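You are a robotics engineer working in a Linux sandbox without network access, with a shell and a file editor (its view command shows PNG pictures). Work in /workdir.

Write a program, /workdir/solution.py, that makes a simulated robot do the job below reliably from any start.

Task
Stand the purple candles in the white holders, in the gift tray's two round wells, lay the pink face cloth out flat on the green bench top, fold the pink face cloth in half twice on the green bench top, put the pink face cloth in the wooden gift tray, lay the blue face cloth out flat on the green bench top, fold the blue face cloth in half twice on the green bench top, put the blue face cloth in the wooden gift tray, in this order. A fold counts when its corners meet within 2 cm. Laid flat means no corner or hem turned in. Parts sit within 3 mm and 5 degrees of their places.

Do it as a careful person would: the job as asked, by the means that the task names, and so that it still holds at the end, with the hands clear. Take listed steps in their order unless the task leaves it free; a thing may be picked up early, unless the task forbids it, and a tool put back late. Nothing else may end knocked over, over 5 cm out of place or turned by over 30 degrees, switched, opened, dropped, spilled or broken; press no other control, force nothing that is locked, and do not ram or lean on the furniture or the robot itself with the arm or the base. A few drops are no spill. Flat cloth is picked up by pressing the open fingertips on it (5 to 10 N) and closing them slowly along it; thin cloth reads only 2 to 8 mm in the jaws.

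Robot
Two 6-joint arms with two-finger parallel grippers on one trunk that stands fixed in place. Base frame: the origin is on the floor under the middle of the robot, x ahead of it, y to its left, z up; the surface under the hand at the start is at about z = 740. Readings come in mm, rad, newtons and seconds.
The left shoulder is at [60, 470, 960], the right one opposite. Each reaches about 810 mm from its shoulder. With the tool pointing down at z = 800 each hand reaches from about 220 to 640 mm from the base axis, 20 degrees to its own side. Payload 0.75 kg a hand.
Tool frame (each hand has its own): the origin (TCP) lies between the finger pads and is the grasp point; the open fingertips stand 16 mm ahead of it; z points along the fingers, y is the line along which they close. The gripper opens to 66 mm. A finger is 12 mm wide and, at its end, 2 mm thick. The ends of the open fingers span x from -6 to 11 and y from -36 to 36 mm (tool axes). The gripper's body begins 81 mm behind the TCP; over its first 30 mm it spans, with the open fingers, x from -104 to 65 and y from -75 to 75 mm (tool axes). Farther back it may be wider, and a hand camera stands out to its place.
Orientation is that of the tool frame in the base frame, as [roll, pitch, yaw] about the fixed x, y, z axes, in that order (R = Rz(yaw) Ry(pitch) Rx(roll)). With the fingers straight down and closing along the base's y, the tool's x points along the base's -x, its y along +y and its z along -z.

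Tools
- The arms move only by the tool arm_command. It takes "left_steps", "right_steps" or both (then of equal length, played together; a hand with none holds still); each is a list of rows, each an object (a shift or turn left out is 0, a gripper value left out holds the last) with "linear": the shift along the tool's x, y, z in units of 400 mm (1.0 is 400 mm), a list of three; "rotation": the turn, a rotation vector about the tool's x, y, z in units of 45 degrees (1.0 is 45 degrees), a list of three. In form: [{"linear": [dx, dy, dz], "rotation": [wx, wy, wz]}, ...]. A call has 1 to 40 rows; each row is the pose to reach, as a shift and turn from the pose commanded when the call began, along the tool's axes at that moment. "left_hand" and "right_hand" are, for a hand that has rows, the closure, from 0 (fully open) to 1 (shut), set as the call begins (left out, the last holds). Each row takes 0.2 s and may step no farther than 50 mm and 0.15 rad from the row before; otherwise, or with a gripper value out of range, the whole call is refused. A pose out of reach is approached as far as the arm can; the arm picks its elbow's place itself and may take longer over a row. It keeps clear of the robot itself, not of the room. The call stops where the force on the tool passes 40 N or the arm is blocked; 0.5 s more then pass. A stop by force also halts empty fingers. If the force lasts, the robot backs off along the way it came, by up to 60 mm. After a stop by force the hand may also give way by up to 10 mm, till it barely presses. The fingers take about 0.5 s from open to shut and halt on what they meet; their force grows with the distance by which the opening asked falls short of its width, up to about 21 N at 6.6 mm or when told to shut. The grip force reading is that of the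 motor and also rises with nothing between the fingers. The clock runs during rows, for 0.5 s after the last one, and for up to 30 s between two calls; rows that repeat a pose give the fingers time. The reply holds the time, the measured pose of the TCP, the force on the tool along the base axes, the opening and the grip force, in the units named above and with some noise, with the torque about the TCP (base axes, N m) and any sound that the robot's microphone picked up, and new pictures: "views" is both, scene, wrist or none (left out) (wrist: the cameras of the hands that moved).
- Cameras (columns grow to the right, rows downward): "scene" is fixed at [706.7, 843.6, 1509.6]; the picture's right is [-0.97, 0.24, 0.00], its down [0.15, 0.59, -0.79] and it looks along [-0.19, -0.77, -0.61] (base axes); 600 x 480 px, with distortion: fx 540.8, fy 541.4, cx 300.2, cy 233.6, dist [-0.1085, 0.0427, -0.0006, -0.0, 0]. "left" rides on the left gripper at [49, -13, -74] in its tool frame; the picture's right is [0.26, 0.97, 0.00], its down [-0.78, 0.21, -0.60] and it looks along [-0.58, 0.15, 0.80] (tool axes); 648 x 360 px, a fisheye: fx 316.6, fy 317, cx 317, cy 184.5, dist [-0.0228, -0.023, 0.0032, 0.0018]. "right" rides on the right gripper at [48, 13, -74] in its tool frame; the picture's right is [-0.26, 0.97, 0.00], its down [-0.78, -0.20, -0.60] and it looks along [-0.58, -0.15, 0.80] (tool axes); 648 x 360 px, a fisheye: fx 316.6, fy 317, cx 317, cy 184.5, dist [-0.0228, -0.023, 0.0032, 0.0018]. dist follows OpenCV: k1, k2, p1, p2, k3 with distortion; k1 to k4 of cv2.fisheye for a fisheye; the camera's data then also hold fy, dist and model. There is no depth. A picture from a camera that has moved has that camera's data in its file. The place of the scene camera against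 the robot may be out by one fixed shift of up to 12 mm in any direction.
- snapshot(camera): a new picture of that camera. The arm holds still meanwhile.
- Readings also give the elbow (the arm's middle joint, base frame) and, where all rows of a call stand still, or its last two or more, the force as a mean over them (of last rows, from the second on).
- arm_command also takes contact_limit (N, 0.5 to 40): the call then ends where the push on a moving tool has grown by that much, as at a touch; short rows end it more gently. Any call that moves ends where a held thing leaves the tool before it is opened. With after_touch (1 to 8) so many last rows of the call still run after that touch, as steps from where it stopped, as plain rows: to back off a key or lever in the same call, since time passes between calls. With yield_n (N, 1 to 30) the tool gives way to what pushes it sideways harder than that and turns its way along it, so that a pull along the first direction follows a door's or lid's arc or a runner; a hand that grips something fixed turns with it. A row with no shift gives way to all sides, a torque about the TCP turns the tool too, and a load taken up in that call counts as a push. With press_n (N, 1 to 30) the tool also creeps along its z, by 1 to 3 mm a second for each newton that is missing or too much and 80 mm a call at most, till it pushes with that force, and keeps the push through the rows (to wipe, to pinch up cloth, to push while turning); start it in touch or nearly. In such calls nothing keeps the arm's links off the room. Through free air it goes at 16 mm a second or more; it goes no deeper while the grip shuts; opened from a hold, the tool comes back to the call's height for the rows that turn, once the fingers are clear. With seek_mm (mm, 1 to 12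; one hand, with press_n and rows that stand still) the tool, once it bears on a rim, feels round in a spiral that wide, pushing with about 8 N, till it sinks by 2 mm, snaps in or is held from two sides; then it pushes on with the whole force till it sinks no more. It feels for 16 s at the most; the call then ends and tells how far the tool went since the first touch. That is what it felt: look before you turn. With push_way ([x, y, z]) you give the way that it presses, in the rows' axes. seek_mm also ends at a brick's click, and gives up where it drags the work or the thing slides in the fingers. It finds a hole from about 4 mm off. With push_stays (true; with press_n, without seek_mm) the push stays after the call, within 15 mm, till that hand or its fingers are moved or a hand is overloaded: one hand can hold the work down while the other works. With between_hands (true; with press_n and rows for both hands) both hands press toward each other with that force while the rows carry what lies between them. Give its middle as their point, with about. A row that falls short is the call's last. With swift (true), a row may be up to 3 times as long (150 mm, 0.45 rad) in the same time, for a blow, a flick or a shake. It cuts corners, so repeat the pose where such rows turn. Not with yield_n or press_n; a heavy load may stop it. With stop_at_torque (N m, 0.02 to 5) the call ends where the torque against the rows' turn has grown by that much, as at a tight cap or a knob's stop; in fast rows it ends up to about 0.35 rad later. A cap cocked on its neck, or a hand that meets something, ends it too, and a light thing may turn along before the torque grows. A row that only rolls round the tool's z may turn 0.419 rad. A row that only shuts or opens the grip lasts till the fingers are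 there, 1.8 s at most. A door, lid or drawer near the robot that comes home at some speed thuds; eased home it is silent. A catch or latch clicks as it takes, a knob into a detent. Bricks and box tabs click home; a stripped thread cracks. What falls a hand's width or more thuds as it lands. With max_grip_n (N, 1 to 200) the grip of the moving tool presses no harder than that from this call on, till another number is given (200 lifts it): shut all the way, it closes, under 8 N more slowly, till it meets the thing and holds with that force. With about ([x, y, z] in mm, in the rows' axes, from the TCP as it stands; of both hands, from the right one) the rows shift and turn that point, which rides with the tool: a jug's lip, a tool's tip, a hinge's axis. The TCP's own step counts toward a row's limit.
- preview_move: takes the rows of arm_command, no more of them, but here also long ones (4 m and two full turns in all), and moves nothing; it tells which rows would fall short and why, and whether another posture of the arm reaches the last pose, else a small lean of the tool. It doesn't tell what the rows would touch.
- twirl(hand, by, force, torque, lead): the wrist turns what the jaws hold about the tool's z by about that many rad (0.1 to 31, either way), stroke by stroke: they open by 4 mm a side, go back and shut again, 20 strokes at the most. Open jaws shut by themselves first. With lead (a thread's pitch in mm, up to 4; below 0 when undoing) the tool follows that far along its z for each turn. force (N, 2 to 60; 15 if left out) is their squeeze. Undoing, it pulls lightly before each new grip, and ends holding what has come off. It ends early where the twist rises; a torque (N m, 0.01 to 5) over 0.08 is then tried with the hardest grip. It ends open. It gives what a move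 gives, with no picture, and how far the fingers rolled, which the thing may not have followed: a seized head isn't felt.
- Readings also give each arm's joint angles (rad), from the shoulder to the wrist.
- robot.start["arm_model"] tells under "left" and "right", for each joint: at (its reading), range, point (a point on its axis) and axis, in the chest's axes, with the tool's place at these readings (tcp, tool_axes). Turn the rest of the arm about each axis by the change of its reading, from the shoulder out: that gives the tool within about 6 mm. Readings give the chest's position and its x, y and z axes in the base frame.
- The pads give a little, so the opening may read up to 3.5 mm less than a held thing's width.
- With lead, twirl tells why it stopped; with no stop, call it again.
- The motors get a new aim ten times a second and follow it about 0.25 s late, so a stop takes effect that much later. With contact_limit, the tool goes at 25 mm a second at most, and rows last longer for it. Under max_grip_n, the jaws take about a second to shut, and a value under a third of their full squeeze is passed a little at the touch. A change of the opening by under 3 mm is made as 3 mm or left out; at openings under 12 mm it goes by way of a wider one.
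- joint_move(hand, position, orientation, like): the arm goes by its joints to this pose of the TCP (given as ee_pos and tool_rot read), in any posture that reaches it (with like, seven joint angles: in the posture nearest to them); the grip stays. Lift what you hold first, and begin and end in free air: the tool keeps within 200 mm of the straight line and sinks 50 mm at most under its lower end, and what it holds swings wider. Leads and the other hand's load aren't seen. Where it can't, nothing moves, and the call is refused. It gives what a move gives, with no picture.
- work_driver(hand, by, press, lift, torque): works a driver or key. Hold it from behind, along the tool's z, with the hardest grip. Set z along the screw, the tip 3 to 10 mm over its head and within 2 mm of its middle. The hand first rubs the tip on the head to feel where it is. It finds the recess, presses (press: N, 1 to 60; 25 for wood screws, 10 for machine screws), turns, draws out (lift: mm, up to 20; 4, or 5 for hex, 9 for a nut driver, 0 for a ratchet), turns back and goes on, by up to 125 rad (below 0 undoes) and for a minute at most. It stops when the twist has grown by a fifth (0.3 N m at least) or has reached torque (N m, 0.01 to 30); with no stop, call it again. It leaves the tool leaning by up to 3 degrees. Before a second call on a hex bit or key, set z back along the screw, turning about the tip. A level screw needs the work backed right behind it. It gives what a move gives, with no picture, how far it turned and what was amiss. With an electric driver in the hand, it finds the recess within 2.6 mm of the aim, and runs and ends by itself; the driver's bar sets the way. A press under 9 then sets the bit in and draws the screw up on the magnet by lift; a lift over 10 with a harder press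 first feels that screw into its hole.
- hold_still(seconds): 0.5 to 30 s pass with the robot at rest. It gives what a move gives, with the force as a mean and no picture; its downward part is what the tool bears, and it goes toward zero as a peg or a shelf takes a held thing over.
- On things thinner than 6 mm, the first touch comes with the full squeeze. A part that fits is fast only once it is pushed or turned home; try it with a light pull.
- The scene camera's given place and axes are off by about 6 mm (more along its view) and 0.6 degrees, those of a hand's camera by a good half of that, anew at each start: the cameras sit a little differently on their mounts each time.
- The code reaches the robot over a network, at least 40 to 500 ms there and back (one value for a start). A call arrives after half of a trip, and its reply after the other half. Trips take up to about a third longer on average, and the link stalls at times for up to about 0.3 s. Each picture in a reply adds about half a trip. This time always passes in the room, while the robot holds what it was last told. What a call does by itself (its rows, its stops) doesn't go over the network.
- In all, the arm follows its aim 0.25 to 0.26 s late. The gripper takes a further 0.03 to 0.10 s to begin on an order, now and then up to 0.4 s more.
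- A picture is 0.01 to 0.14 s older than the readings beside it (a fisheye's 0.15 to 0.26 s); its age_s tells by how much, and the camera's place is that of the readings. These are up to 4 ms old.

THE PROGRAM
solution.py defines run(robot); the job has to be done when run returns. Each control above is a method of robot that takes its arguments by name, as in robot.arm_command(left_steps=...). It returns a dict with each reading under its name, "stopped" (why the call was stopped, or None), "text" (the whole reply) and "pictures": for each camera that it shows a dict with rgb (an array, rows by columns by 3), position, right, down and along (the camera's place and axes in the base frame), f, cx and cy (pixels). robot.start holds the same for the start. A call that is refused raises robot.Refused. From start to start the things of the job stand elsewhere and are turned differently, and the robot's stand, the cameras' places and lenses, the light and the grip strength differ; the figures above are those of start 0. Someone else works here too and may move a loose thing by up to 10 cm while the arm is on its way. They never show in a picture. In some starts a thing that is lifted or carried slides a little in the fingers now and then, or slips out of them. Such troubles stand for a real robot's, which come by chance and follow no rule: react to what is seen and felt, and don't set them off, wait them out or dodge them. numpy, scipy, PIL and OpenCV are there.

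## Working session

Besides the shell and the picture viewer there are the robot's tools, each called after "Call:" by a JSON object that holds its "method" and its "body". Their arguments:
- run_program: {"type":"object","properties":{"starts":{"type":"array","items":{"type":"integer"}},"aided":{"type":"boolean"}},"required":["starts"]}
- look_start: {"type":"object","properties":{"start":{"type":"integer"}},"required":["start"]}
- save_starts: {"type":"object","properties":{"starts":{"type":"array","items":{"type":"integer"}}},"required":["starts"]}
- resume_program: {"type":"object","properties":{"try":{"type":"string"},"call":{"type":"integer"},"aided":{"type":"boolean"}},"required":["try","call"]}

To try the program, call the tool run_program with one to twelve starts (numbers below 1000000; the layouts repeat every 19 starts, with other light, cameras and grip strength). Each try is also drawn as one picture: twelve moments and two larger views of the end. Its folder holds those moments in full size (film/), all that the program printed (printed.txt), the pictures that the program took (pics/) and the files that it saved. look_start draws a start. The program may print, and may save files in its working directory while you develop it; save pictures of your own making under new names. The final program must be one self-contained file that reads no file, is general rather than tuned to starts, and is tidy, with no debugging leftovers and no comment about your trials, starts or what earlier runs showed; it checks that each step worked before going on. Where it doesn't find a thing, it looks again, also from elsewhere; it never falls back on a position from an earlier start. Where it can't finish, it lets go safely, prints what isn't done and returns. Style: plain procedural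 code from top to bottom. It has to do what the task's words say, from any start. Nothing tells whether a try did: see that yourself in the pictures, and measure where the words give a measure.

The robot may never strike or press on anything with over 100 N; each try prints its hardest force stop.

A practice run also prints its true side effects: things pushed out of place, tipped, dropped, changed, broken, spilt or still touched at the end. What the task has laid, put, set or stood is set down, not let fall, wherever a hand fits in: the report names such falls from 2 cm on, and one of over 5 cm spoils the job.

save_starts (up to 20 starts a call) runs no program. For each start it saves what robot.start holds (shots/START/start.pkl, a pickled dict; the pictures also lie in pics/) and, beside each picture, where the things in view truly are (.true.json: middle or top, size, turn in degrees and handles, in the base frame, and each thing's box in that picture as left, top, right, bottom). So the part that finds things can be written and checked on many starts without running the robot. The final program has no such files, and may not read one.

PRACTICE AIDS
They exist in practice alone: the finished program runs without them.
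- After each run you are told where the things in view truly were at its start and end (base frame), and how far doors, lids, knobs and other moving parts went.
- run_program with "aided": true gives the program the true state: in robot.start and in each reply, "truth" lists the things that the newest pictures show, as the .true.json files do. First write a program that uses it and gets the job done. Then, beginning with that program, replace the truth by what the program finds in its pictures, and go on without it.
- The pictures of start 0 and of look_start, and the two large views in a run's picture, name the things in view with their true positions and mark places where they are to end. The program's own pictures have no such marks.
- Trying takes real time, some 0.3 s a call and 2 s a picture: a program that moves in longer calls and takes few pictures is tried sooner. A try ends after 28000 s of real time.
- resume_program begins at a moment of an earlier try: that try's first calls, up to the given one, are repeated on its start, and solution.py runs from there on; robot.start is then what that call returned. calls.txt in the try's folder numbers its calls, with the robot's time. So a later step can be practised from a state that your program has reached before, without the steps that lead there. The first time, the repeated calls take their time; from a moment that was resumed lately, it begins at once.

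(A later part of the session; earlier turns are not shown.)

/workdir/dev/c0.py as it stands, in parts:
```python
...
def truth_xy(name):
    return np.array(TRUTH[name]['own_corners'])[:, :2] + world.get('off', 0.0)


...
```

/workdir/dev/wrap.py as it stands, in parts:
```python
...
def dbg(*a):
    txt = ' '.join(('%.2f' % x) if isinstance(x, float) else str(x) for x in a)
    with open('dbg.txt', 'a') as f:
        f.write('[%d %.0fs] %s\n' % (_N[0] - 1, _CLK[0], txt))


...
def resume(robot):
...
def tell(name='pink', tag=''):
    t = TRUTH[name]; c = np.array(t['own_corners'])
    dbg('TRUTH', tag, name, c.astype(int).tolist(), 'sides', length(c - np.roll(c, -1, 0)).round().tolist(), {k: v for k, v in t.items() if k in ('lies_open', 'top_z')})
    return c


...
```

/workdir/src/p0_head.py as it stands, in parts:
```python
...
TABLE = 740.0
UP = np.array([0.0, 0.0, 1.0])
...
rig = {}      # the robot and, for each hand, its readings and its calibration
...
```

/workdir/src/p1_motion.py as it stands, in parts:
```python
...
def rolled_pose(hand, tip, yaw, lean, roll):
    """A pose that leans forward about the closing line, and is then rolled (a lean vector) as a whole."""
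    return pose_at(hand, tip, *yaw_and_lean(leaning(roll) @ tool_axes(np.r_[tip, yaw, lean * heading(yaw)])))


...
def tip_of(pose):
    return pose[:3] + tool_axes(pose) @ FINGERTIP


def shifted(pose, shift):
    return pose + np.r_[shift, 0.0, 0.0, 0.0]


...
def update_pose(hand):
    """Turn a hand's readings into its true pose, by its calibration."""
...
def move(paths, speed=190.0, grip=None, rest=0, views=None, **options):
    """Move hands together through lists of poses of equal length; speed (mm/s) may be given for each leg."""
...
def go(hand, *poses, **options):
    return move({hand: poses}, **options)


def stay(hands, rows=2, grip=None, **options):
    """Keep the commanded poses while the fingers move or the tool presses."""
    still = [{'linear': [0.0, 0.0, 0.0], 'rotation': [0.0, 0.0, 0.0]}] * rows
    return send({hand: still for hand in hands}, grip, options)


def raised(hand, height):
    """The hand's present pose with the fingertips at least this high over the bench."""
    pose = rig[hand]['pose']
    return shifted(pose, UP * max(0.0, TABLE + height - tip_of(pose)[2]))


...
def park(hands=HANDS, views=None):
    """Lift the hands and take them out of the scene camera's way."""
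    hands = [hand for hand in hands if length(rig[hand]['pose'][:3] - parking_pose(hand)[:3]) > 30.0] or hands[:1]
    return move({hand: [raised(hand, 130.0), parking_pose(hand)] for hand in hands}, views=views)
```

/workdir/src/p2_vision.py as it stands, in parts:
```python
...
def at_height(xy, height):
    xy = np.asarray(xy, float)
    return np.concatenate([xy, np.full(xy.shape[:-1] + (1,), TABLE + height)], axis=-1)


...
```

```bash
cd /workdir && cat src/p3_parts.py; cat build.sh dev/wrap.py dev/c0.py last.sh
```

```text
# ---------------------------------------------------------------- getting to know the bench

def look_at_tray(hand, pose):
    """Calibrate a hand and its camera on the tray, seen from a pose; False if the tray doesn't fit the picture."""
    reply = go(hand, raised(hand, 130.0), pose, grip=OPEN, rest=2, views='wrist')
    calibrate_mount(hand, picture(hand, reply))
    motion, count = align_tray(picture(hand, reply), rig[hand]['pose'][:3], np.array([0.06, 0.06, 0.08, 12.0, 12.0, 5.0]))
    dbg('look_at_tray', hand, count, np.degrees(motion[:3]), motion[3:], rig[hand]['mount'])
    if count < 80:
        return False
    correct_hand(hand, motion)
    return True


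def tray_viewpoint(hand, attempt):
    if hand == 'right':
        tip = from_tray([-TRAY_HALF[0] + 10.0 * attempt, 0.0, 160.0 + 35.0 * attempt])
        return pose_at(hand, tip, world['tray'][2])
    outward = heading(arm_bearing(hand, world['tray']))
    poses = (pose_at(hand, at_height(world['tray'][:2] - back * outward, 190.0 + 35.0 * attempt),
                     bearing(outward), 0.45 * outward) for back in range(260, 900, 20))
    return next(pose for pose in poses if in_reach(hand, pose))


def survey():
    """Find the bench and the tray, and bring both hands and the scene camera into one frame."""
    world['filled'] = [None, None]
    for attempt in itertools.count():
        pic = picture('scene', park(views='scene'))
        if find_bench(pic) and find_tray(pic):
            break
        if attempt == 2:
            raise GiveUp('the green bench or the tray is not in view')
    rig['scene_shift'][2] -= world['tray_rise']
    for hand in ('left', 'right'):
        if not any(look_at_tray(hand, tray_viewpoint(hand, attempt)) for attempt in range(3)):
            raise GiveUp('the %s camera does not find the tray' % hand)
        if hand == 'left':
            park([hand])
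    common = np.r_[(rig['left']['shift'] + rig['right']['shift'])[:2] / 2, 0.0]
    rig['scene_shift'] -= common
    world['tray'] -= common
    world['bench'] -= common[:2]
    for hand in HANDS:
        rig[hand]['shift'] -= common
        update_pose(hand)


# ---------------------------------------------------------------- holders and candles

def look_for_parts():
    """The loose holders and candles, and everything on the bench that a hand or a carried part must clear."""
    pic = picture('scene', park(views='scene'))
    find_tray(pic)
    world['parts'] = [(kind, place) for kind in PARTS for place in find_parts(pic, kind, *world['bench'])]
    points = grid(*world['bench'], 10.0)
    cloth = np.maximum(colour(pic, 'pink'), colour(pic, 'blue'))
    heaps = np.minimum(plan_view(pic, cloth, points, 5.0), plan_view(pic, cloth, points, 25.0)) > 0.5
    world['heaps'] = points[heaps & on_bench(points, 25.0)]
    dbg('parts', [(k, p) for k, p in world['parts']])


def obstacles(apart_from):
    """Rows of x, y, radius and height for what stands on the bench, but for the part at the given place."""
    rows = [[*place, PARTS[kind]['radius'], PARTS[kind]['height'] + 7.0]
            for kind, place in world['parts'] if length(place - apart_from) > 30.0]
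    rows += [[*place, 7.0, 50.0] for place in world['heaps']]
    rows += [[*place[:2], 2.0, TRAY_HEIGHT] for place in from_tray(at_height(
        grid(-TRAY_HALF, TRAY_HALF + 1.0, 20.0).reshape(-1, 2), 0.0))]
    rows += [[*from_tray(np.r_[well, 0.0])[:2], WELL_RADIUS, 56.0 if filled == 'holder' else 80.0]
             for well, filled in zip(WELLS, world['filled']) if filled]
    return np.array(rows)


def best_grasp(hand, place, others):
    """The yaw and the forward lean that reach a place with the most room for the fingers, and their cost."""
    best = (np.inf, 0.0, 0.0)
    for swing in np.arange(-1.6, 1.61, 0.2):
        yaw = arm_bearing(hand, place) + swing
        fingers = place + np.outer([-42.0, 42.0], heading(yaw + np.pi / 2))
        room = (length(fingers[:, None] - others[:, :2]) - others[:, 2]).min()
        for lean in np.arange(0.0, 0.95 if abs(swing) < 0.9 else 0.01, 0.05):
            if all(in_reach(hand, pose_at(hand, at_height(place, h), yaw, lean * heading(yaw))) for h in (25.0, 110.0)):
                cost = 0.05 * abs(swing) + (0.5 + lean if lean else 0.0) + max(0.0, 25.0 - room) / 25.0
                best = min(best, (cost, yaw, lean))
                break
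    return best


def holds(hand, kind):
    return abs(rig[hand]['width'] + 0.5 - 2 * PARTS[kind]['radius']) < 3.5


def see_held_part(hand, kind, pic, axis_spread):
    """Measure where the part sits in the fingers (tool frame)."""
    arm = rig[hand]
    spread = np.array([axis_spread, axis_spread, 1e-3, 3.0, 3.0, 3.0])
    top, axis, count = fit_part(pic, kind, arm['pose'][:3] + arm['axes'] @ arm['top'], arm['axes'] @ arm['axis'], spread)
    if count > 28:
        arm['top'], arm['axis'] = arm['axes'].T @ (top - arm['pose'][:3]), arm['axes'].T @ axis
    dbg('held', kind, count, arm['top'], np.degrees(arm['axis'][:2]), 'top', top, np.degrees(axis[:2]))


def pick_part(hand, kind, place, yaw, lean):
    """Close in on a part by the hand's camera, grip it near its top and lift it; False if it isn't held."""
    arm, part = rig[hand], PARTS[kind]

    def over(height):
        return pose_at(hand, at_height(place, height), yaw, lean * heading(yaw))

    go(hand, raised(hand, 115.0), over(115.0), grip=OPEN)
    for search in (45.0, 20.0, 20.0):
        pic = picture(hand, go(hand, over(92.0), speed=120.0, rest=2, views='wrist'))
        seen = find_parts(pic, kind, place - search, place + search, 1.0)
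        if not seen:
            return False
        top, _, count = fit_part(pic, kind, at_height(seen[0], part['height']), UP, np.array([0.01, 0.01, 1e-3, 4, 4, 3]))
        dbg('pick', hand, kind, 'expected', place, 'seen', seen[0], top, count)
        place = top[:2]
        if length(place - tip_of(arm['pose'])[:2]) < 10.0:
            break
    height = top[2] - TABLE
    if not in_reach(hand, shifted(over(height), UP * -30.0)) and length(arm['pose'][:2] - over(height)[:2]) > 15.0:
        return False
    go(hand, over(height + 14.0), speed=100.0)
    go(hand, over(height - part['grip']), speed=80.0)
    if length(tip_of(arm['pose']) - at_height(place, height - part['grip'])) > 2.5:
        go(hand, over(height - part['grip']))
    stay([hand], 3, grip=0.0)
    if not holds(hand, kind):
        stay([hand], 2, grip=OPEN)
        return False
    arm['top'] = arm['axes'].T @ (top - arm['pose'][:3]) * [1, 0, 1]
    arm['axis'] = unit(arm['axes'].T @ UP * [1, 0, 1])
    reply = go(hand, shifted(arm['pose'], UP * 22.0), speed=120.0, rest=1, views='wrist')
    if holds(hand, kind):
        see_held_part(hand, kind, picture(hand, reply), 0.02)
    return holds(hand, kind)


def pose_for_foot(hand, kind, foot, yaw):
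    """The pose that has the held part upright with the middle of its foot at a point."""
    arm = rig[hand]
    pose = pose_at(hand, foot, yaw)
    axis = tool_axes(pose) @ arm['axis']
    pose[4:] = unit(axis[:2]) * np.arccos(min(1.0, axis[2]))
    pose[:3] = foot - tool_axes(pose) @ (arm['top'] - PARTS[kind]['height'] * arm['axis'])
    return pose


def foot_of(hand, kind):
    arm = rig[hand]
    return arm['pose'][:3] + arm['axes'] @ (arm['top'] - PARTS[kind]['height'] * arm['axis'])


def carry_part(hand, kind, goal, yaw):
    """Carry the held part over what lies in its way to a point."""
    start = foot_of(hand, kind)
    others = obstacles(start[:2])
    gaps = length(np.linspace(start[:2], goal[:2], 30)[:, None] - others[:, :2]).min(axis=0) - others[:, 2]
    height = max(others[gaps < 55.0, 3].max(initial=0.0) + 16.0, 25.0, goal[2] - TABLE)
    go(hand, pose_for_foot(hand, kind, at_height(start[:2], height), rig[hand]['pose'][3]), speed=120.0)
    if holds(hand, kind):
        go(hand, pose_for_foot(hand, kind, at_height(goal[:2], height), yaw), speed=160.0)
    return holds(hand, kind)


def let_go_of_part(hand):
    stay([hand], 2, grip=OPEN)
    return go(hand, shifted(rig[hand]['pose'], UP * 55.0), speed=150.0, rest=2, views='wrist')


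def set_part_down(hand, kind, place, yaw):
    if carry_part(hand, kind, at_height(place, 25.0), yaw):
        go(hand, pose_for_foot(hand, kind, at_height(place, 10.0), yaw), speed=100.0)
        go(hand, pose_for_foot(hand, kind, at_height(place, -9.0), yaw), speed=20.0, contact_limit=7.0)
        let_go_of_part(hand)


def free_place(hand, origin, lean):
    """A place with room around it that this hand reaches at its lean, and the right hand upright."""
    others, best = obstacles(origin), (-np.inf, None)
    for place in grid(*world['bench'], 15.0).reshape(-1, 2):
        yaw = arm_bearing(hand, place)
        if (on_bench(place, 55.0) and in_reach('right', pose_at('right', at_height(place, 160.0), 0.0))
                and in_reach(hand, pose_at(hand, at_height(place, 130.0), yaw, lean * heading(yaw)))):
            room = (length(place - others[:, :2]) - others[:, 2]).min()
            best = max(best, (min(room, 75.0) - 0.02 * length(place - origin), place), key=lambda entry: entry[0])
    return best[1] if best[0] > 32.0 else None


def covered_by(pic, cylinders):
    """The pixels covered by upright cylinders, each given by its foot, radius and height."""
    mask = np.zeros(pic['dark'].shape, np.uint8)
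    for foot, radius, height in cylinders:
        rings = np.concatenate([circle_edges(foot + UP * z, radius, 24)[:, 0] for z in (0.0, height)])
        cv2.fillConvexPoly(mask, cv2.convexHull(project(pic, rings).astype(np.int32)), 1)
    return mask > 0


def sight_on_tray(hand, pic, cylinders):
    """Correct the hand's pose by the tray's edges in its picture; False if they aren't where they were."""
    spread = np.array([0.01, 0.01, 0.015, 4.0, 4.0, 2.5])
    cylinders = cylinders + [(from_tray(np.r_[well, BLOCK_HEIGHT]), WELL_RADIUS, 30.0 if filled == 'holder' else 50.0)
                             for well, filled in zip(WELLS, world['filled']) if filled]
    fits = [fit_edges(pic, tray_edges(pic), rig[hand]['pose'][:3], spread, widths, hidden=covered_by(pic, cylinders))
            for widths in ((4, 3, 2), (9, 6, 3, 2), (18, 12, 6, 3, 2))]
    motion, count = max(fits, key=lambda fit: fit[1])
    dbg('sight', [f[1] for f in fits], np.degrees(motion[:3]), motion[3:])
    if count >= 25:
        correct_hand(hand, motion)
    return count >= 25


def sight_on_mouth(hand, kind, reply, mouth):
    """Measure the held part and the rim that it has to pass in one picture; None if the rim doesn't show."""
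    see_held_part(hand, kind, picture(hand, reply), 0.015)
    held = [(foot_of(hand, kind), PARTS[kind]['radius'], PARTS[kind]['height'])]
    sight_on_tray(hand, picture(hand, reply), held)
    pic, held = picture(hand, reply), [(foot_of(hand, kind), PARTS[kind]['radius'] - 0.5, PARTS[kind]['height'])]
    radii = [WELL_RADIUS] if kind == 'holder' else [HOLDER_BORE, PARTS['holder']['radius'] - 0.2]
    edges = np.concatenate([circle_edges(mouth, radius, 140 // len(radii)) for radius in radii])
    fits = [fit_edges(pic, edges, mouth, np.array([1e-3, 1e-3, 1e-3, 2.0, 2.0, 1e-3]), widths, hidden=covered_by(pic, held))
            for widths in ((3, 2, 2), (9, 5, 3, 2))]
    motion, count = max(fits, key=lambda fit: fit[1])
    dbg('mouth', [f[1] for f in fits], motion[3:], 'foot', foot_of(hand, kind) - mouth - motion[3:])
    return mouth + motion[3:] if count >= 14 else None


def seat_part(hand, kind, well):
    """Lower the held part into a well, or into the holder in it, till it is just over the floor there."""
    floor = TRAY_FLOOR if kind == 'holder' else TRAY_FLOOR + HOLDER_FLOOR
    rim = BLOCK_HEIGHT if kind == 'holder' else TRAY_FLOOR + PARTS['holder']['height']
    depth = min(rim - floor, PARTS[kind]['height'] - PARTS[kind]['grip'] - 2.0)
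    mouth, yaw = from_tray(np.r_[well, rim]), world['tray'][2]

    def lower_to(gap, **options):
        return go(hand, pose_for_foot(hand, kind, mouth + UP * gap, yaw), **options)

    if not carry_part(hand, kind, mouth + UP * 22.0, yaw):
        return False
    for _ in range(4):
        sighted = False
        for gap in (16.0, 9.0):
            reply = lower_to(gap, speed=80.0, rest=2, views='wrist')
            if not holds(hand, kind):
                return False
            seen = sight_on_mouth(hand, kind, reply, mouth)
            if seen is not None:
                mouth, sighted = seen, True
        if not sighted:
            return False
        for _ in range(4):
            lower_to(3.5)
            dbg('foot', foot_of(hand, kind) - mouth)
            if length((foot_of(hand, kind) - mouth)[:2]) < 1.1:
                break
        reply = lower_to(-7.0, speed=25.0, rest=1, contact_limit=6.0, views='wrist')
        see_held_part(hand, kind, picture(hand, reply), 0.04)
        dbg('in', foot_of(hand, kind) - mouth)
        if foot_of(hand, kind)[2] < mouth[2] - 3.5:
            lower_to(2.0 - depth, speed=50.0)
            dbg('down', foot_of(hand, kind) - mouth)
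            return True
        go(hand, shifted(rig[hand]['pose'], UP * 28.0), speed=120.0)
    return False


def is_seated(hand, kind, well, reply):
    """Whether the part stands upright at its full depth in the picture of the hand that let it go."""
    foot = from_tray(np.r_[well, TRAY_FLOOR if kind == 'holder' else TRAY_FLOOR + HOLDER_FLOOR])
    sight_on_tray(hand, picture(hand, reply), [(foot + UP * 19.0, WELL_RADIUS, PARTS[kind]['height'] - 19.0)])
    pic, top = picture(hand, reply), foot + UP * PARTS[kind]['height']
    motion, count = fit_edges(pic, part_edges(kind, top, UP, pic['position'])[:-32], top,
                              np.array([0.05, 0.05, 1e-3, 3.0, 3.0, 3.0]), (10, 6, 3, 2))
    dbg('seated', kind, count, np.degrees(motion[:3]), motion[3:])
    return count > 15 and length(motion[3:5]) < 7.0 and abs(motion[5]) < 9.0


def stand_part(kind, index):
    """Bring a holder into a well, or a candle into the holder there."""
    for _ in range(8):
        look_for_parts()
        places = [place for name, place in world['parts'] if name == kind]
        if not places:
            continue
        grasps = [(best_grasp(hand, place, obstacles(place)), hand, place) for hand in HANDS for place in places]
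        (_, yaw, lean), hand, place = min(grasps, key=lambda entry: entry[0][0] + 0.5 * (entry[1] == 'left')
                                          + 1e-4 * length(entry[2] - world['tray'][:2]))
        direct = hand == 'right' and lean == 0.0
        if not direct:
            lean = max(lean, 0.25)
            stop = free_place(hand, place, lean)
        dbg('stand', kind, index, hand, place, yaw, lean)
        if not pick_part(hand, kind, place, yaw, lean):
            continue
        if not direct:
            set_part_down(hand, kind, stop, arm_bearing(hand, stop))
        elif seat_part(hand, kind, WELLS[index]):
            if is_seated(hand, kind, WELLS[index], let_go_of_part(hand)):
                world['filled'][index] = kind
                return
        elif holds(hand, kind):
            set_part_down(hand, kind, place, yaw)
    raise GiveUp('a %s could not be stood in its place' % kind)


def stand_candles():
    far_first = np.argsort([from_tray(np.r_[well, 0.0])[1] for well in WELLS])
    for kind in ('holder', 'candle'):
        for index in far_first:
            stand_part(kind, index)


#!/bin/bash
# usage: build.sh experiment.py [run call]   (dev build with logging)
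cd /workdir; cat src/p*.py $1 dev/wrap.py > solution.py
if [ -n "$2" ]; then python3 - "$2" "$3" >> solution.py <<'PY'
import sys, json, pickle
run, n = 'runs/' + sys.argv[1], int(sys.argv[2])
L = [json.loads(l) for l in open(run + '/log.jsonl')]
e = [x for x in L[:n + 1] if 'rig' in x][-1]
s = int(run.split('start')[1].split('_')[0])
model = e['rig']['left'].get('model') and {h: e['rig'][h]['model'] for h in ('left', 'right')} or pickle.load(open(f'shots/{s % 19}/start.pkl', 'rb'))['arm_model']
print('STATE = ' + repr({'rig': e['rig'], 'world': e['world'], 'model': model}))
PY
fi
python3 -m py_compile solution.py && date


# ======== development only ========
import json as _json, time as _time, traceback as _tb, pickle as _pk
_N = [0]; _T0 = [0]; TRUTH = {}; _CLK = [0]
np.set_printoptions(precision=1, suppress=True, linewidth=200)


def dbg(*a):
    txt = ' '.join(('%.2f' % x) if isinstance(x, float) else str(x) for x in a)
    with open('dbg.txt', 'a') as f:
        f.write('[%d %.0fs] %s\n' % (_N[0] - 1, _CLK[0], txt))


def dump(name, **k):
    with open('d%03d_%s.pkl' % (_N[0] - 1, name), 'wb') as f:
        _pk.dump(k, f)


def _plain(v):
    if isinstance(v, dict): return {k: _plain(x) for k, x in v.items() if k not in ('robot', 'model_')}
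    if isinstance(v, (list, tuple)): return [_plain(x) for x in v]
    return v.tolist() if hasattr(v, 'tolist') else v


def _log(name, kw, r):
    e = {k: v for k, v in r.items() if k not in ('pictures', 'text', 'arm_model')}
    e['call'] = name; e['real'] = _time.time() - _T0[0]
    e['kw'] = {k: (len(v) if k.endswith('steps') else v) for k, v in kw.items()}
    e['last'] = {k: v[-1] for k, v in kw.items() if k.endswith('steps')}
    e['pics'] = {c: {k: v for k, v in p.items() if k != 'rgb'} for c, p in (r.get('pictures') or {}).items()}
    if e['pics']:
        e['rig'] = rig; e['world'] = {k: v for k, v in world.items() if k != 'heaps'}
    for c, p in (r.get('pictures') or {}).items():
        cv2.imwrite('n%03d_%s.png' % (_N[0], c), np.ascontiguousarray(p['rgb'][:, :, ::-1]))
    for t in r.get('truth') or []:
        if 'cloth' in t['name']: TRUTH[t['name'].split()[0]] = t
    with open('log.jsonl', 'a') as f:
        f.write(_json.dumps(_plain(e)) + '\n')
    _N[0] += 1; _CLK[0] = r.get('clock', _CLK[0])
    if r.get('stopped'): dbg('STOPPED', r['stopped'][:110])
    for k in r:
        if 'out of reach' in k: dbg('SHORT', k[:6], r[k])
    if 'sound' in r.get('text', ''): dbg('SOUND', [l for l in r['text'].split('\n') if 'sound' in l])


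class _Proxy:
    def __init__(self, robot):
        self._r = robot; self.start = robot.start; self.Refused = robot.Refused
        _T0[0] = _time.time(); _log('start', {}, robot.start)

    def __getattr__(self, name):
        def call(**kw):
            r = getattr(self._r, name)(**kw)
            _log(name, kw, r)
            return r
        return call


def _arr(v):
    if isinstance(v, dict): return {k: (x if k == 'model' else _arr(x)) for k, x in v.items()}
    if isinstance(v, list):
        try: return np.array(v, float) if v and v[0] is not None and not isinstance(v[0], str) else v
        except Exception: return v
    return v


def resume(robot):
    rig.clear(); world.clear()
    rig.update(_arr(STATE['rig'])); world.update(_arr(STATE['world'])); rig['robot'] = robot
    for h in HANDS:
        rig[h]['model'] = STATE['model'][h]; rig[h]['lead'] = np.zeros(7)
    take_readings(robot.hold_still(seconds=0.5))
    for h in HANDS: rig[h]['sent_axes'] = rig[h]['read_axes']


def tell(name='pink', tag=''):
    t = TRUTH[name]; c = np.array(t['own_corners'])
    dbg('TRUTH', tag, name, c.astype(int).tolist(), 'sides', length(c - np.roll(c, -1, 0)).round().tolist(), {k: v for k, v in t.items() if k in ('lies_open', 'top_z')})
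    return c


_run = run


def run(robot):
    try:
        _run(_Proxy(robot))
    except Exception:
        dbg(_tb.format_exc()); print(_tb.format_exc()[-700:])
    print('real %.0f s' % (_time.time() - _T0[0]))
def pinch_pose(hand, xy, yaw, least=0.0):
    """The tool leans only about the closing line."""
    for lean in np.arange(least, 0.9, 0.04):
        pose = pose_at(hand, at_height(xy, 0.0), yaw, lean * heading(yaw))
        if in_reach(hand, pose):
            return pose
    dbg('NO REACH', hand, xy, yaw)
    return pose


def pinch(grasps, opening=40.0, depth=0.0, least=0.0):
    poses = {h: pinch_pose(h, xy, yaw, least) for h, (xy, yaw) in grasps.items()}
    dbg('pinch', poses)
    up = lambda z: {h: [shifted(p, UP * z)] for h, p in poses.items()}
    move({h: [raised(h, 110.0), shifted(p, UP * 100.0)] for h, p in poses.items()}, grip=opening)
    move(up(35.0), rest=1, views='wrist')
    r = move({h: [shifted(p, UP * 12.0), shifted(p, UP * -depth)] for h, p in poses.items()}, speed=[100.0, 40.0], rest=1, views='wrist')
    for h in poses: dbg('pressed', h, tip_of(rig[h]['pose']), grasps[h][0], r[h + '_wrist_force'])
    r = stay(list(poses), 3, grip=0.0, views='wrist')
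    for h in poses: dbg('closed', h, tip_of(rig[h]['pose']), r[h + '_wrist_force'], rig[h]['width'])
    return poses


def reach(hand, tip, yaw, lean=(0.0, 0.0)):
    tip = np.asarray(tip, float)
    outward = heading(arm_bearing(hand, tip))
    for angle in np.arange(0.0, 1.2, 0.035):
        pose = pose_at(hand, tip, yaw, lean + angle * outward)
        if in_reach(hand, pose):
            return pose
    dbg('NO REACH', hand, tip)
    return pose


def both(x, y, z, s, lean=0.25):
    return {h: reach(h, [x, y + SIDE[h] * s / 2, TABLE + z], -SIDE[h] * np.pi / 2, np.array([0.0, -SIDE[h] * lean])) for h in HANDS}


def through(*stations, **k):
    return move({h: [s[h] for s in stations] for h in stations[0]}, **k)


def truth_xy(name):
    return np.array(TRUTH[name]['own_corners'])[:, :2] + world.get('off', 0.0)


def pinch2(grasps, opening=30.0, roll=0.0, press=6.0, start=4.0, least=0.2, views='wrist'):
    """grasps: hand -> (xy, yaw, inward)"""
    poses = {}
    for h, (xy, yaw, inward) in grasps.items():
        for lean in np.arange(least, 0.9, 0.04):
            poses[h] = rolled_pose(h, at_height(xy, np.sin(roll) * opening / 2), yaw, lean, roll * inward)
            if in_reach(h, shifted(poses[h], UP * -8.0)): break
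    dbg('pinch', poses)
    far = max(length(rig[h]['pose'][:2] - poses[h][:2]) for h in poses) > 40
    move({h: [raised(h, 90.0 if far else 30.0), shifted(p, UP * (90.0 if far else 30.0)), shifted(p, UP * (25.0 + start))] for h, p in poses.items()}, grip=opening, rest=1, views=views)
    r = move({h: [shifted(p, UP * (start + 8.0)), shifted(p, UP * start)] for h, p in poses.items()}, speed=[100.0, 40.0])
    txt = {h: '%s down %s' % (h, tip_of(rig[h]['pose']) - at_height(grasps[h][0], 0)) for h in poses}
    way = np.mean([rig[h]['sent_axes'].T @ -UP for h in poses], axis=0)
    opt = {'press_n': press, 'push_way': way.tolist()}
    r = stay(list(poses), 6, views=views, **opt)
    for h in poses: txt[h] += ' pressed %s F %s' % (tip_of(rig[h]['pose']) - at_height(grasps[h][0], 0), r[h + '_wrist_force'])
    r = stay(list(poses), 4, grip=0.0, views=views, **opt)
    for h in poses: dbg(txt[h], 'closed', tip_of(rig[h]['pose']) - at_height(grasps[h][0], 0), r[h + '_wrist_force'], 'W', rig[h]['width'])
    return poses
#!/bin/bash
R=$(ls -d /workdir/runs/* | tail -1); echo $R; grep -v quiet $R/dbg.txt | sed "s/array//g; s/  */ /g; s/'//g; s/\[ /[/g" | cut -c1-${1:-230}; date
```

```bash
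cd /workdir && cat dev/x.py | sed -n '68,200p'; ./last.sh; cat dev/show.py dev/off.py dev/t3.py dev/t7.py; ls runs
```

```text
    park(views='scene'); tell()
    c = truth_xy('pink')
    a, b = (c[2] + c[3]) / 2, (c[0] + c[1]) / 2
    h = unit(a - b); n = np.array([h[1], -h[0]])
    g2 = a + 55 * n - 5 * h
    pinch2({'left': (g2, bearing(n), -h)}, opening=36.0, roll=0.25, least=0.3)
    h = np.array([0.0, 1.0]); n = np.array([1.0, 0.0])
    at = lambda xy, z, roll: rolled_pose('left', at_height(xy, z), 0.0, 0.3, roll * h)
    g2 = np.array([370.0, 345.0])
    go('left', shifted(rig['left']['pose'], [0, 10, 15]), at(g2, 25, 0.0), speed=120.0, rest=1, views='both'); tell(tag='dragged')
    def goal2():
        c = truth_xy('pink')
        return (c[0] + c[1]) / 2 + 55 * n + 12 * h
    t2 = goal2()
    at2 = lambda k, z, roll: at(g2 + k * (t2 - g2), z, roll)
    go('left', at2(0.06, 45, 0.0), at2(0.25, 85, 0.1), at2(0.5, 100, 0.4), speed=120.0, rest=1, views='both'); tell(tag='apex')
    go('left', at2(0.68, 88, 0.7), at2(0.8, 66, 0.75), speed=120.0, rest=1, views='both'); tell(tag='near')
    t2 = goal2()
    go('left', at2(0.96, 40, 0.75), at2(1.0, 26, 0.75), speed=60.0, rest=1, views='both'); tell(tag='down'); dbg(tip_of(rig['left']['pose']))
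    stay(['left'], 2, grip=24.0)
    go('left', at2(1.05, 40, 0.7), at2(1.08, 80, 0.5), speed=80.0, views='both', rest=1); tell(tag='let go')
    park(views='scene'); tell(tag='fold 2')
    c = truth_xy('pink').mean(axis=0)
    pinch2({'right': (c + 50 * n + 9 * h, 0.0, h)}, opening=44.0, roll=0.55, least=0.0); tell(tag='closed')
    p = rig['right']['pose']
    go('right', shifted(p, [0, -5, 40]), shifted(p, [0, -30, 135]), speed=100.0, rest=1, views='both'); tell(tag='up'); dbg(tip_of(rig['right']['pose']), rig['right']['width'])
    yaw = world['tray'][2]
    put = lambda y, z, r: rolled_pose('right', from_tray([100.0, y, z]), yaw, 0.0, r * heading(yaw + np.pi / 2))
    for r in (0.6, 0.8, 1.0): dbg(r, in_reach('right', put(120, 150, r)), in_reach('right', put(-45, 25, r)))
    put = lambda y, z, r: rolled_pose('right', from_tray([-50.0, y, z]), yaw, 0.0, r * heading(yaw + np.pi / 2))
    go('right', put(125, 160, 0.55), put(125, 140, 0.55), rest=2, views='both'); tell(tag='over'); dbg(tip_of(rig['right']['pose']), rig['right']['pose'])
    go('right', put(80, 115, 0.55), put(25, 75, 0.55), speed=80.0, rest=1, views='both'); tell(tag='half')
    go('right', put(-25, 45, 0.5), put(-46, 22, 0.45), speed=80.0, rest=1, views='both'); tell(tag='down'); dbg(tip_of(rig['right']['pose']), rig['right']['width'])
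    stay(['right'], 2, grip=28.0, views='both'); tell(tag='open')
    go('right', put(-60, 42, 0.45), put(-70, 90, 0.4), speed=80.0, rest=1, views='both'); tell(tag='let go')
    park(views='scene'); tell(tag='packed')
/workdir/runs/020_start2
[2 313s] TRUTH pink [[311, -68, 754], [303, -72, 746], [293, 184, 751], [298, 182, 756]] sides [12.0, 256.0, 7.0, 250.0] {top_z: 759.0, lies_open: 0.52}
[2 313s] pinch {left: ([348.6, 184.4, 760.1, 0.1, 0.3, -0.2])}
[6 322s] left down [1.1 0.3 8.7] pressed [0.9 0.6 5.6] F [0.8, 0.1, 1.6] closed [1.7 -0.6 5.8] [-2.6, 3.2, 6.6] W 4.70
[7 325s] TRUTH dragged pink [[299, 113, 754], [290, 111, 746], [310, 357, 767], [314, 351, 774]] sides [12.0, 248.0, 10.0, 239.0] {top_z: 774.0, lies_open: 0.5}
[8 328s] TRUTH apex pink [[299, 114, 754], [290, 111, 746], [289, 250, 759], [307, 221, 834]] sides [12.0, 140.0, 82.0, 134.0] {top_z: 841.0, lies_open: 0.39}
[9 330s] TRUTH near pink [[299, 114, 754], [290, 111, 746], [282, 224, 743], [304, 154, 794]] sides [12.0, 113.0, 89.0, 57.0] {top_z: 821.0, lies_open: 0.35}
[10 332s] TRUTH down pink [[298, 113, 751], [290, 111, 746], [276, 203, 743], [296, 121, 760]] sides [10.0, 93.0, 86.0, 12.0] {top_z: 796.0, lies_open: 0.32}
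[10 332s] [351.7 124.3 765.4]
[12 337s] TRUTH let go pink [[298, 113, 751], [290, 111, 746], [276, 203, 743], [297, 121, 756]] sides [10.0, 93.0, 86.0, 9.0] {top_z: 795.0, lies_open: 0.32}
[13 340s] TRUTH fold 2 pink [[298, 113, 751], [290, 111, 746], [276, 203, 743], [297, 121, 756]] sides [10.0, 93.0, 86.0, 9.0] {top_z: 795.0, lies_open: 0.32}
[13 340s] pinch {right: ([343.2, 137.6, 765.1, 0. , 0. , 0.5])}
[17 355s] right down [4.4 -0. 18.1] pressed [5.4 2.9 16.2] F [-8.7, -16.2, 9.4] closed [6.5 5.6 6.3] [-8.4, -16.1, 9.4] W 5.20
[17 355s] TRUTH closed pink [[305, 131, 756], [296, 127, 747], [276, 210, 743], [307, 134, 761]] sides [13.0, 85.0, 84.0, 6.0] {top_z: 786.0, lies_open: 0.3}
[18 357s] TRUTH up pink [[295, 124, 753], [286, 122, 746], [267, 124, 804], [302, 98, 845]] sides [12.0, 61.0, 60.0, 96.0] {top_z: 880.0, lies_open: 0.24}
[18 357s] [341.6 116. 862.9] 3.00
[18 357s] 0.60 False True
[18 357s] 0.80 False True
[18 357s] 1.00 False True
[19 360s] TRUTH over pink [[364, 25, 743], [384, 102, 747], [375, -75, 831], [417, -86, 870]] sides [80.0, 196.0, 58.0, 177.0] {top_z: 903.0, lies_open: 0.27}
[19 360s] [453.7 -66.8 888.2] [456.5 -75.5 901.7 -0. 0. 0.6]
[20 363s] TRUTH half pink [[375, 28, 743], [421, 100, 748], [368, -124, 779], [417, -187, 796]] sides [86.0, 232.0, 82.0, 225.0] {top_z: 833.0, lies_open: 0.4}
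[21 366s] TRUTH down pink [[366, -42, 743], [435, 42, 747], [365, -191, 767], [415, -266, 748]] sides [109.0, 244.0, 92.0, 229.0] {top_z: 790.0, lies_open: 0.44}
[21 366s] [449.2 -237. 763. ] 3.00
[22 368s] TRUTH open pink [[366, -42, 743], [435, 42, 746], [366, -191, 767], [419, -269, 748]] sides [109.0, 244.0, 96.0, 233.0] {top_z: 786.0, lies_open: 0.46}
[23 370s] TRUTH let go pink [[366, -42, 743], [435, 42, 746], [366, -191, 767], [418, -270, 748]] sides [109.0, 244.0, 96.0, 234.0] {top_z: 785.0, lies_open: 0.46}
[24 373s] TRUTH packed pink [[366, -42, 743], [435, 42, 746], [366, -191, 767], [418, -270, 748]] sides [109.0, 244.0, 96.0, 234.0] {top_z: 785.0, lies_open: 0.46}
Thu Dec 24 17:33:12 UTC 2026
"""show.py cols width n[slr]...: pictures of the last run; scene pictures are cut to the cloth"""
import sys, glob, cv2, numpy as np
R=sorted(glob.glob('/workdir/runs/*'))[-1]; args=sys.argv[1:]
if not args[0].isdigit(): R='/workdir/runs/'+args.pop(0)
cols,w=int(args[0]),int(args[1]); ims=[]
for a in args[2:]:
    cam={'s':'scene','l':'left','r':'right'}[a[-1]]; im=cv2.imread(f'{R}/n{int(a[:-1]):03d}_{cam}.png')
    if cam=='scene':
        f=cv2.GaussianBlur(im,(0,0),2).astype(float)+8; m=(f[...,2]>1.15*f[...,1])&(f[...,0]>1.02*f[...,1])&(f[...,1]>70)
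        n,lab,st,ce=cv2.connectedComponentsWithStats(m.astype(np.uint8)); cx,cy=ce[1+st[1:,4].argmax()] if n>1 else (300,240)
        x=int(np.clip(cx-117,0,600-234)); y=int(np.clip(cy-65,0,480-130)); im=im[y:y+130,x:x+234]
    else: im=np.clip(255*(im/255.)**0.75,0,255).astype(np.uint8)
    im=cv2.resize(im,(w,w*360//648),interpolation=cv2.INTER_CUBIC if cam=='scene' else cv2.INTER_AREA); cv2.putText(im,a,(3,15),0,.5,(0,255,255),1); ims.append(im)
while len(ims)%cols: ims.append(ims[0]*0)
cv2.imwrite('/workdir/view/a.png',np.vstack([np.hstack(ims[k:k+cols]) for k in range(0,len(ims),cols)]))
"""offline helpers: load the program's parts with a fake robot"""
import sys, json, pickle, glob, numpy as np, cv2
np.set_printoptions(precision=2, suppress=True, linewidth=160)
NS = {}
VERBOSE = [False]
def dbg(*a, **k):
    if VERBOSE[0]: print(*a)
NS['dbg'] = dbg; NS['dump'] = lambda *a, **k: None
for f in sorted(glob.glob('/workdir/src/p*.py')):
    exec(compile(open(f).read(), f, 'exec'), NS)
globals().update({k: v for k, v in NS.items() if not k.startswith('__')})
class Fake:
    def __init__(s, start): s.start = start
    def hold_still(s, seconds): return s.start
def start_of(s):
    return pickle.load(open(f'/workdir/shots/{s % 19}/start.pkl', 'rb'))
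def truth_of(s):
    T = {}
    for c in ('scene', 'left', 'right'):
        for t in json.load(open(f'/workdir/shots/{s % 19}/pics/000_{c}.true.json'))['things']:
            t.pop('box', None)
            if t not in T.setdefault(t['name'], []): T[t['name']].append(t)
    return T
def load(run):
    return [json.loads(l) for l in open(f'{run}/log.jsonl')]
def reply_of(run, L, n):
    r = dict(L[n]); r['pictures'] = {}
    for cam, d in r['pics'].items():
        c = {k: (np.array(v) if isinstance(v, list) else v) for k, v in d.items()}
        c['rgb'] = cv2.imread(f'{run}/n{n:03d}_{cam}.png')[:, :, ::-1].copy()
        r['pictures'][cam] = c
    return r
def draw(pic, pts, col=(0, 0, 255), im=None, k=1):
    im = cv2.resize(pic['rgb'][:, :, ::-1].copy(), None, fx=k, fy=k, interpolation=cv2.INTER_CUBIC) if im is None else im
    for p in project(pic, np.asarray(pts).reshape(-1, 3)):
        cv2.circle(im, (int(round((p[0] + .5) * k - .5)), int(round((p[1] + .5) * k - .5))), 1, col, -1)
    return im
def tile(ims, cols, out='/workdir/view/a.png'):
    h, w = max(i.shape[0] for i in ims), max(i.shape[1] for i in ims)
    ims = [np.pad(i, ((0, h - i.shape[0]), (0, w - i.shape[1]), (0, 0))) for i in ims]
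    while len(ims) % cols: ims.append(ims[0] * 0)
    cv2.imwrite(out, np.vstack([np.hstack(ims[k:k + cols]) for k in range(0, len(ims), cols)]))
from off import *
def restore(e):
    rig.clear(); world.clear()
    def arr(v):
        if isinstance(v, dict): return {k: arr(x) for k, x in v.items()}
        if isinstance(v, list):
            try: return np.array(v, float) if v and v[0] is not None and not isinstance(v[0], str) else v
            except Exception: return v
        return v
    rig.update(arr(e['rig'])); world.update(arr(e['world']))
    world['filled'] = e['world'].get('filled')
    take_readings(e)
if __name__ == '__main__':
    run = sys.argv[1]; L = load(run); ims = []
    for n in map(int, sys.argv[3:]):
        e = L[n]; restore(e); cam = [c for c in e['pics'] if c != 'scene'][0]
        pic = picture(cam, reply_of(run, L, n))
        im = cv2.resize(pic['rgb'][:, :, ::-1].copy(), None, fx=2, fy=2, interpolation=cv2.INTER_CUBIC)
        im = np.clip(255*(im/255.)**0.7,0,255).astype(np.uint8)
        ims.append(im[60:660, 300:1000])
    tile(ims, int(sys.argv[2]))
from t3 import *
def plan(run,L,n,cam,low=(230,-250),high=(730,450),step=1.0,h=4.0):
    restore(L[n]); pic=picture(cam,reply_of(run,L,n))
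    pts=grid(low,high,step)
    im=plan_view(pic,pic['rgb'][:,:,::-1].astype(np.float32),pts,h).astype(np.uint8)
    for t in L[n].get('truth') or []:
        if 'face cloth' in t['name']:
            for k,c in enumerate(t['own_corners']):
                p=(int((c[1]-low[1])/step),int((c[0]-low[0])/step)); cv2.circle(im,p,3,(0,255,255) if c[2]<746 else (0,0,255),1)
    cv2.putText(im,'%s %d'%(run[-11:],n),(5,15),0,.5,(0,255,255),1)
    return im
if __name__=='__main__':
    run=sys.argv[1];L=load(run)
    tile([plan(run,L,int(a[:-1]),{'s':'scene','l':'left','r':'right'}[a[-1]]) for a in sys.argv[3:]],int(sys.argv[2]))
002_start0
003_start0
003_start1
003_start6
003_start7
004_start0
004_start1
004_start4
004_start7
005_start0
005_start1
005_start10
005_start12
005_start4
005_start9
006_start0
006_start1
006_start10
006_start13
006_start2
006_start3
007_start2
007_start22
008_start0
009_start0
010_start0
011_start1
011_start10
011_start13
011_start2
011_start3
011_start5
012_start2
013_start2
014_start2
015_start2
016_start2
017_start2
018_start2
019_start2
020_start2
```

```bash
cd /workdir && python3 - <<'E'
import json
L=[json.loads(l) for l in open('runs/020_start2/log.jsonl')]
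for e in L[:3]:
    if 'truth' in e:
        for t in e['truth']:
            print(t)
        break
E
ls shots/0 shots/0/pics; cat runs/020_start2/calls.txt | tail -30
```

```text
{'name': 'white votive holder', 'centre': [334.0, -228.0, 769.0], 'size': [49.0, 49.0, 48.0], 'yaw': -46.0, 'tilt': 0, 'foot_top_z': [745.0, 793.0]}
{'name': 'purple votive candle', 'centre': [335.0, -229.0, 785.0], 'size': [39.0, 39.0, 69.0], 'yaw': -170.0, 'tilt': 0, 'foot_top_z': [751.0, 820.0]}
{'name': 'white votive holder', 'centre': [333.0, -144.0, 769.0], 'size': [49.0, 49.0, 48.0], 'yaw': 6.0, 'tilt': 0, 'foot_top_z': [745.0, 793.0]}
{'name': 'purple votive candle', 'centre': [333.0, -145.0, 785.0], 'size': [39.0, 39.0, 69.0], 'yaw': -126.0, 'tilt': 0, 'foot_top_z': [751.0, 820.0]}
{'name': 'pink face cloth', 'centre': [360.0, 59.0, 747.0], 'corners': [[293.0, 184.0, 751.0], [303.0, -72.0, 746.0], [427.0, -67.0, 746.0], [417.0, 190.0, 744.0]], 'top_z': 759.0, 'own_corners': [[311.0, -68.0, 754.0], [303.0, -72.0, 746.0], [293.0, 184.0, 751.0], [298.0, 182.0, 756.0]], 'lies_open': 0.52}
{'name': 'green bench top', 'top': [599.0, 95.0, 740.0], 'size': [820.0, 680.0], 'yaw': -90.0}
{'name': 'wooden gift tray', 'top': [530.0, -188.0, 745.0], 'size': [166.0, 322.0], 'yaw': -90.0}
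{'name': 'blue face cloth', 'centre': [601.0, 400.0, 767.0], 'corners': [[551.0, 301.0, 746.0], [583.0, 296.0, 747.0], [616.0, 495.0, 765.0], [594.0, 484.0, 757.0]], 'top_z': 809.0, 'own_corners': [[591.0, 471.0, 743.0], [598.0, 367.0, 743.0], [560.0, 294.0, 743.0], [654.0, 396.0, 772.0]], 'lies_open': 0.2}
{'name': 'lantern knob', 'centre': [359.0, 590.0, 754.0], 'size': [28.0, 28.0, 28.0], 'yaw': 90.0, 'tilt': 0, 'foot_top_z': [740.0, 768.0]}
{'name': 'cream pillar candle', 'centre': [359.0, 665.0, 778.0], 'size': [38.0, 38.0, 77.0], 'yaw': -90.0, 'tilt': 0, 'foot_top_z': [740.0, 817.0]}
{'name': 'red t-shirt', 'centre': [505.0, -538.0, 771.0], 'corners': [[408.0, -479.0, 749.0], [493.0, -651.0, 746.0], [607.0, -556.0, 742.0], [515.0, -445.0, 745.0]], 'top_z': 849.0, 'own_corners': [[434.0, -540.0, 741.0], [496.0, -539.0, 742.0], [534.0, -634.0, 741.0], [447.0, -458.0, 746.0]], 'lies_open': 0.19, 'neck': [588.0, -536.0, 743.0]}
{'name': 'lantern roof', 'centre': [519.0, 655.0, 776.0], 'size': [140.0, 140.0, 73.0], 'yaw': -90.0, 'tilt': 0, 'foot_top_z': [740.0, 813.0]}
{'name': 'wooden gift tray', 'centre': [498.0, -188.0, 757.0], 'size': [180.0, 400.0, 34.0], 'yaw': -90.0, 'tilt': 0, 'foot_top_z': [740.0, 774.0]}
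shots/0:
pics
start.pkl

shots/0/pics:
000_left.json
000_left.png
000_left.true.json
000_right.json
000_right.png
000_right.true.json
000_scene.json
000_scene.png
000_scene.true.json
151 296.4 s arm_command
152 300.3 s arm_command
153 302.6 s arm_command
154 304.2 s arm_command
155 305.7 s arm_command
156 310.8 s arm_command
157 312.1 s hold_still
158 313.3 s arm_command
159 316.7 s arm_command
160 317.9 s arm_command
161 319.9 s arm_command
162 322.5 s arm_command
163 325.1 s arm_command
164 327.9 s arm_command
165 330.0 s arm_command
166 332.4 s arm_command
167 334.8 s arm_command
168 336.7 s arm_command
169 340.2 s arm_command
170 345.2 s arm_command
171 346.5 s arm_command
172 348.4 s arm_command
173 354.8 s arm_command
174 357.4 s arm_command
175 360.2 s arm_command
176 363.1 s arm_command
177 365.5 s arm_command
178 367.5 s arm_command
179 369.9 s arm_command
180 372.8 s arm_command
```

```bash
cd /workdir && cat >> dev/c0.py <<'E'


def jaw_pose(hand, outer, inward, yaw, lean, roll, opening, z=0.0):
    middle = at_height(outer, z) + opening / 2 * np.r_[inward * np.cos(roll), np.sin(roll)]
    return rolled_pose(hand, middle, yaw, lean, roll * inward)


def outer_tip(hand, inward):
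    arm = rig[hand]
    y = arm['axes'][:, 1] * -np.sign(arm['axes'][:2, 1] @ inward)
    return tip_of(arm['pose']) + y * arm['width'] / 2


def scoop(hand, edge, inward, yaw, lean, steps, press=4.0, name='pink'):
    """steps: (how far the outer tip is inside the edge, roll, opening)"""
    d, roll, w = steps[0]
    p = jaw_pose(hand, edge + d * inward, inward, yaw, lean, roll, w)
    move({hand: [raised(hand, 60.0), shifted(p, UP * 60.0), shifted(p, UP * 25.0)]}, grip=w, rest=1)
    go(hand, shifted(p, UP * 10.0), shifted(p, UP * 2.0), speed=[100.0, 40.0])
    opt = lambda: {'press_n': press, 'push_way': (rig[hand]['sent_axes'].T @ -UP).tolist()}
    def say(r, tag):
        o = outer_tip(hand, inward) - at_height(edge, 0.0)
        c = truth_xy(name)
        dbg(tag, 'outer in %.1f z %.1f' % (o[:2] @ inward, o[2]), 'W', rig[hand]['width'], r[hand + '_wrist_force'], 'corners in', (c - edge) @ inward, 'z', np.array(TRUTH[name]['own_corners'])[:, 2] - TABLE)
    r = stay([hand], 8, views='wrist', **opt()); say(r, 'pressed')
    z = outer_tip(hand, inward)[2] - TABLE
    for d, roll, w in steps[1:]:
        r = go(hand, jaw_pose(hand, edge + d * inward, inward, yaw, lean, roll, w, z), speed=25.0, grip=w, rest=2, views='wrist', **opt()); say(r, 'step')
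    r = stay([hand], 4, grip=0.0, views='wrist', **opt()); say(r, 'shut')
E
cat dev/c0.py > dev/x.py; cat >> dev/x.py <<'E'


def run(robot):
    resume(robot)
    rig['left']['shift'][2] -= 5.0; update_pose('left')
    park(views='scene'); tell()
    h = np.array([0.0, -1.0]); n = np.array([1.0, 0.0])
    for steps in ([(-10, 0.6, 56), (-4, 0.6, 46), (2, 0.6, 38), (8, 0.6, 30)],
                  [(-10, 0.55, 56), (-3, 0.55, 44), (4, 0.7, 34), (12, 0.85, 27)],
                  [(-6, 0.5, 46)]):
        c = truth_xy('pink')
        edge = np.array([c[:, 0].mean() + 45, c[:, 1].max()])
        scoop('left', edge, h, 0.0, 0.15, steps)
        p = rig['left']['pose']
        go('left', shifted(p, [0, -3, 35]), speed=80.0, rest=1, views='both'); tell(tag='up'); dbg(rig['left']['width'])
        go('left', shifted(p, [0, 0, 3]), speed=80.0)
        stay(['left'], 2, grip=36.0)
        go('left', shifted(p, [0, 25, 25]), shifted(p, [0, 35, 70]), speed=80.0, rest=1, views='both'); tell(tag='let go')
E
grep -n "shift" runs/018_start2/dbg.txt | head -3; python3 - <<'E'
import json
L=[json.loads(l) for l in open('/workdir/runs/017_start2/log.jsonl')]
e=[x for x in L[:20] if 'rig' in x][-1]; print(e['rig']['left']['shift'])
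L=[json.loads(l) for l in open('/workdir/runs/012_start2/log.jsonl')]
e=[x for x in L[:15] if 'rig' in x][-1]; print(e['rig']['left']['shift'])
E
```

```text
[2.8002153387706805, -3.4913292444723805, 0.5771663006640342]
[2.8002153387706805, -3.4913292444723805, 5.577166300664034]
```

```bash
cd /workdir && sed -i "/rig\['left'\]\['shift'\]\[2\] -= 5.0/d" dev/x.py && ./build.sh dev/x.py 017_start2 19
```

```text
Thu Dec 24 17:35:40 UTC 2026
```

Call:
{"method": "resume_program", "body": {"try": "017_start2", "call": 175, "aided": true}}

```text
start 2: the program ran to its end; ended at 405 s after 32 calls; force stops 0; side effects: none; picture: runs/021_start2/film.png
truly, at the start (base frame, mm): white votive holder middle [308.0, 42.0, 764.0], turned 18.0 degrees; purple votive candle middle [405.0, 85.0, 774.0], turned -106.0 degrees; white votive holder middle [488.0, 143.0, 764.0], turned 86.0 degrees; purple votive candle middle [314.0, 142.0, 774.0], turned -60.0 degrees; pink face cloth middle [415.0, 354.0, 757.0], its own corners [[428.0, 440.0, 743.0], [383.0, 326.0, 743.0], [424.0, 343.0, 773.0], [509.0, 442.0, 743.0]], 39% lying open; green bench top top [599.0, 95.0, 740.0], turned -90.0 degrees; wooden gift tray top [526.0, -190.0, 745.0], turned -90.0 degrees; blue face cloth middle [601.0, 400.0, 767.0], its own corners [[591.0, 471.0, 743.0], [598.0, 367.0, 743.0], [560.0, 294.0, 743.0], [654.0, 396.0, 772.0]], 20% lying open; wooden gift tray middle [494.0, -190.0, 757.0], turned -90.0 degrees
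truly, at the end (base frame, mm): white votive holder middle [334.0, -228.0, 769.0], turned -46.0 degrees; purple votive candle middle [335.0, -229.0, 785.0], turned -170.0 degrees; white votive holder middle [333.0, -144.0, 769.0], turned 6.0 degrees; purple votive candle middle [333.0, -145.0, 785.0], turned -126.0 degrees; pink face cloth middle [343.0, 236.0, 753.0], its own corners [[295.0, 307.0, 756.0], [279.0, 295.0, 759.0], [280.0, 292.0, 747.0], [289.0, 299.0, 750.0]], 27% lying open; green bench top top [599.0, 95.0, 740.0], turned -90.0 degrees; wooden gift tray top [530.0, -188.0, 745.0], turned -90.0 degrees; blue face cloth middle [601.0, 400.0, 767.0], its own corners [[591.0, 471.0, 743.0], [598.0, 367.0, 743.0], [560.0, 294.0, 743.0], [654.0, 396.0, 772.0]], 20% lying open; lantern knob middle [359.0, 590.0, 754.0], turned 90.0 degrees; cream pillar candle middle [359.0, 665.0, 778.0], turned -90.0 degrees; red t-shirt middle [505.0, -538.0, 771.0], its own corners (two of the hem, then the upper outer ends) [[434.0, -540.0, 741.0], [496.0, -539.0, 742.0], [534.0, -634.0, 741.0], [447.0, -458.0, 746.0]], the middle of its top edge [588.0, -536.0, 743.0], 19% lying open; lantern roof middle [519.0, 655.0, 776.0], turned -90.0 degrees; wooden gift tray middle [498.0, -188.0, 757.0], turned -90.0 degrees
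real 203 s
```

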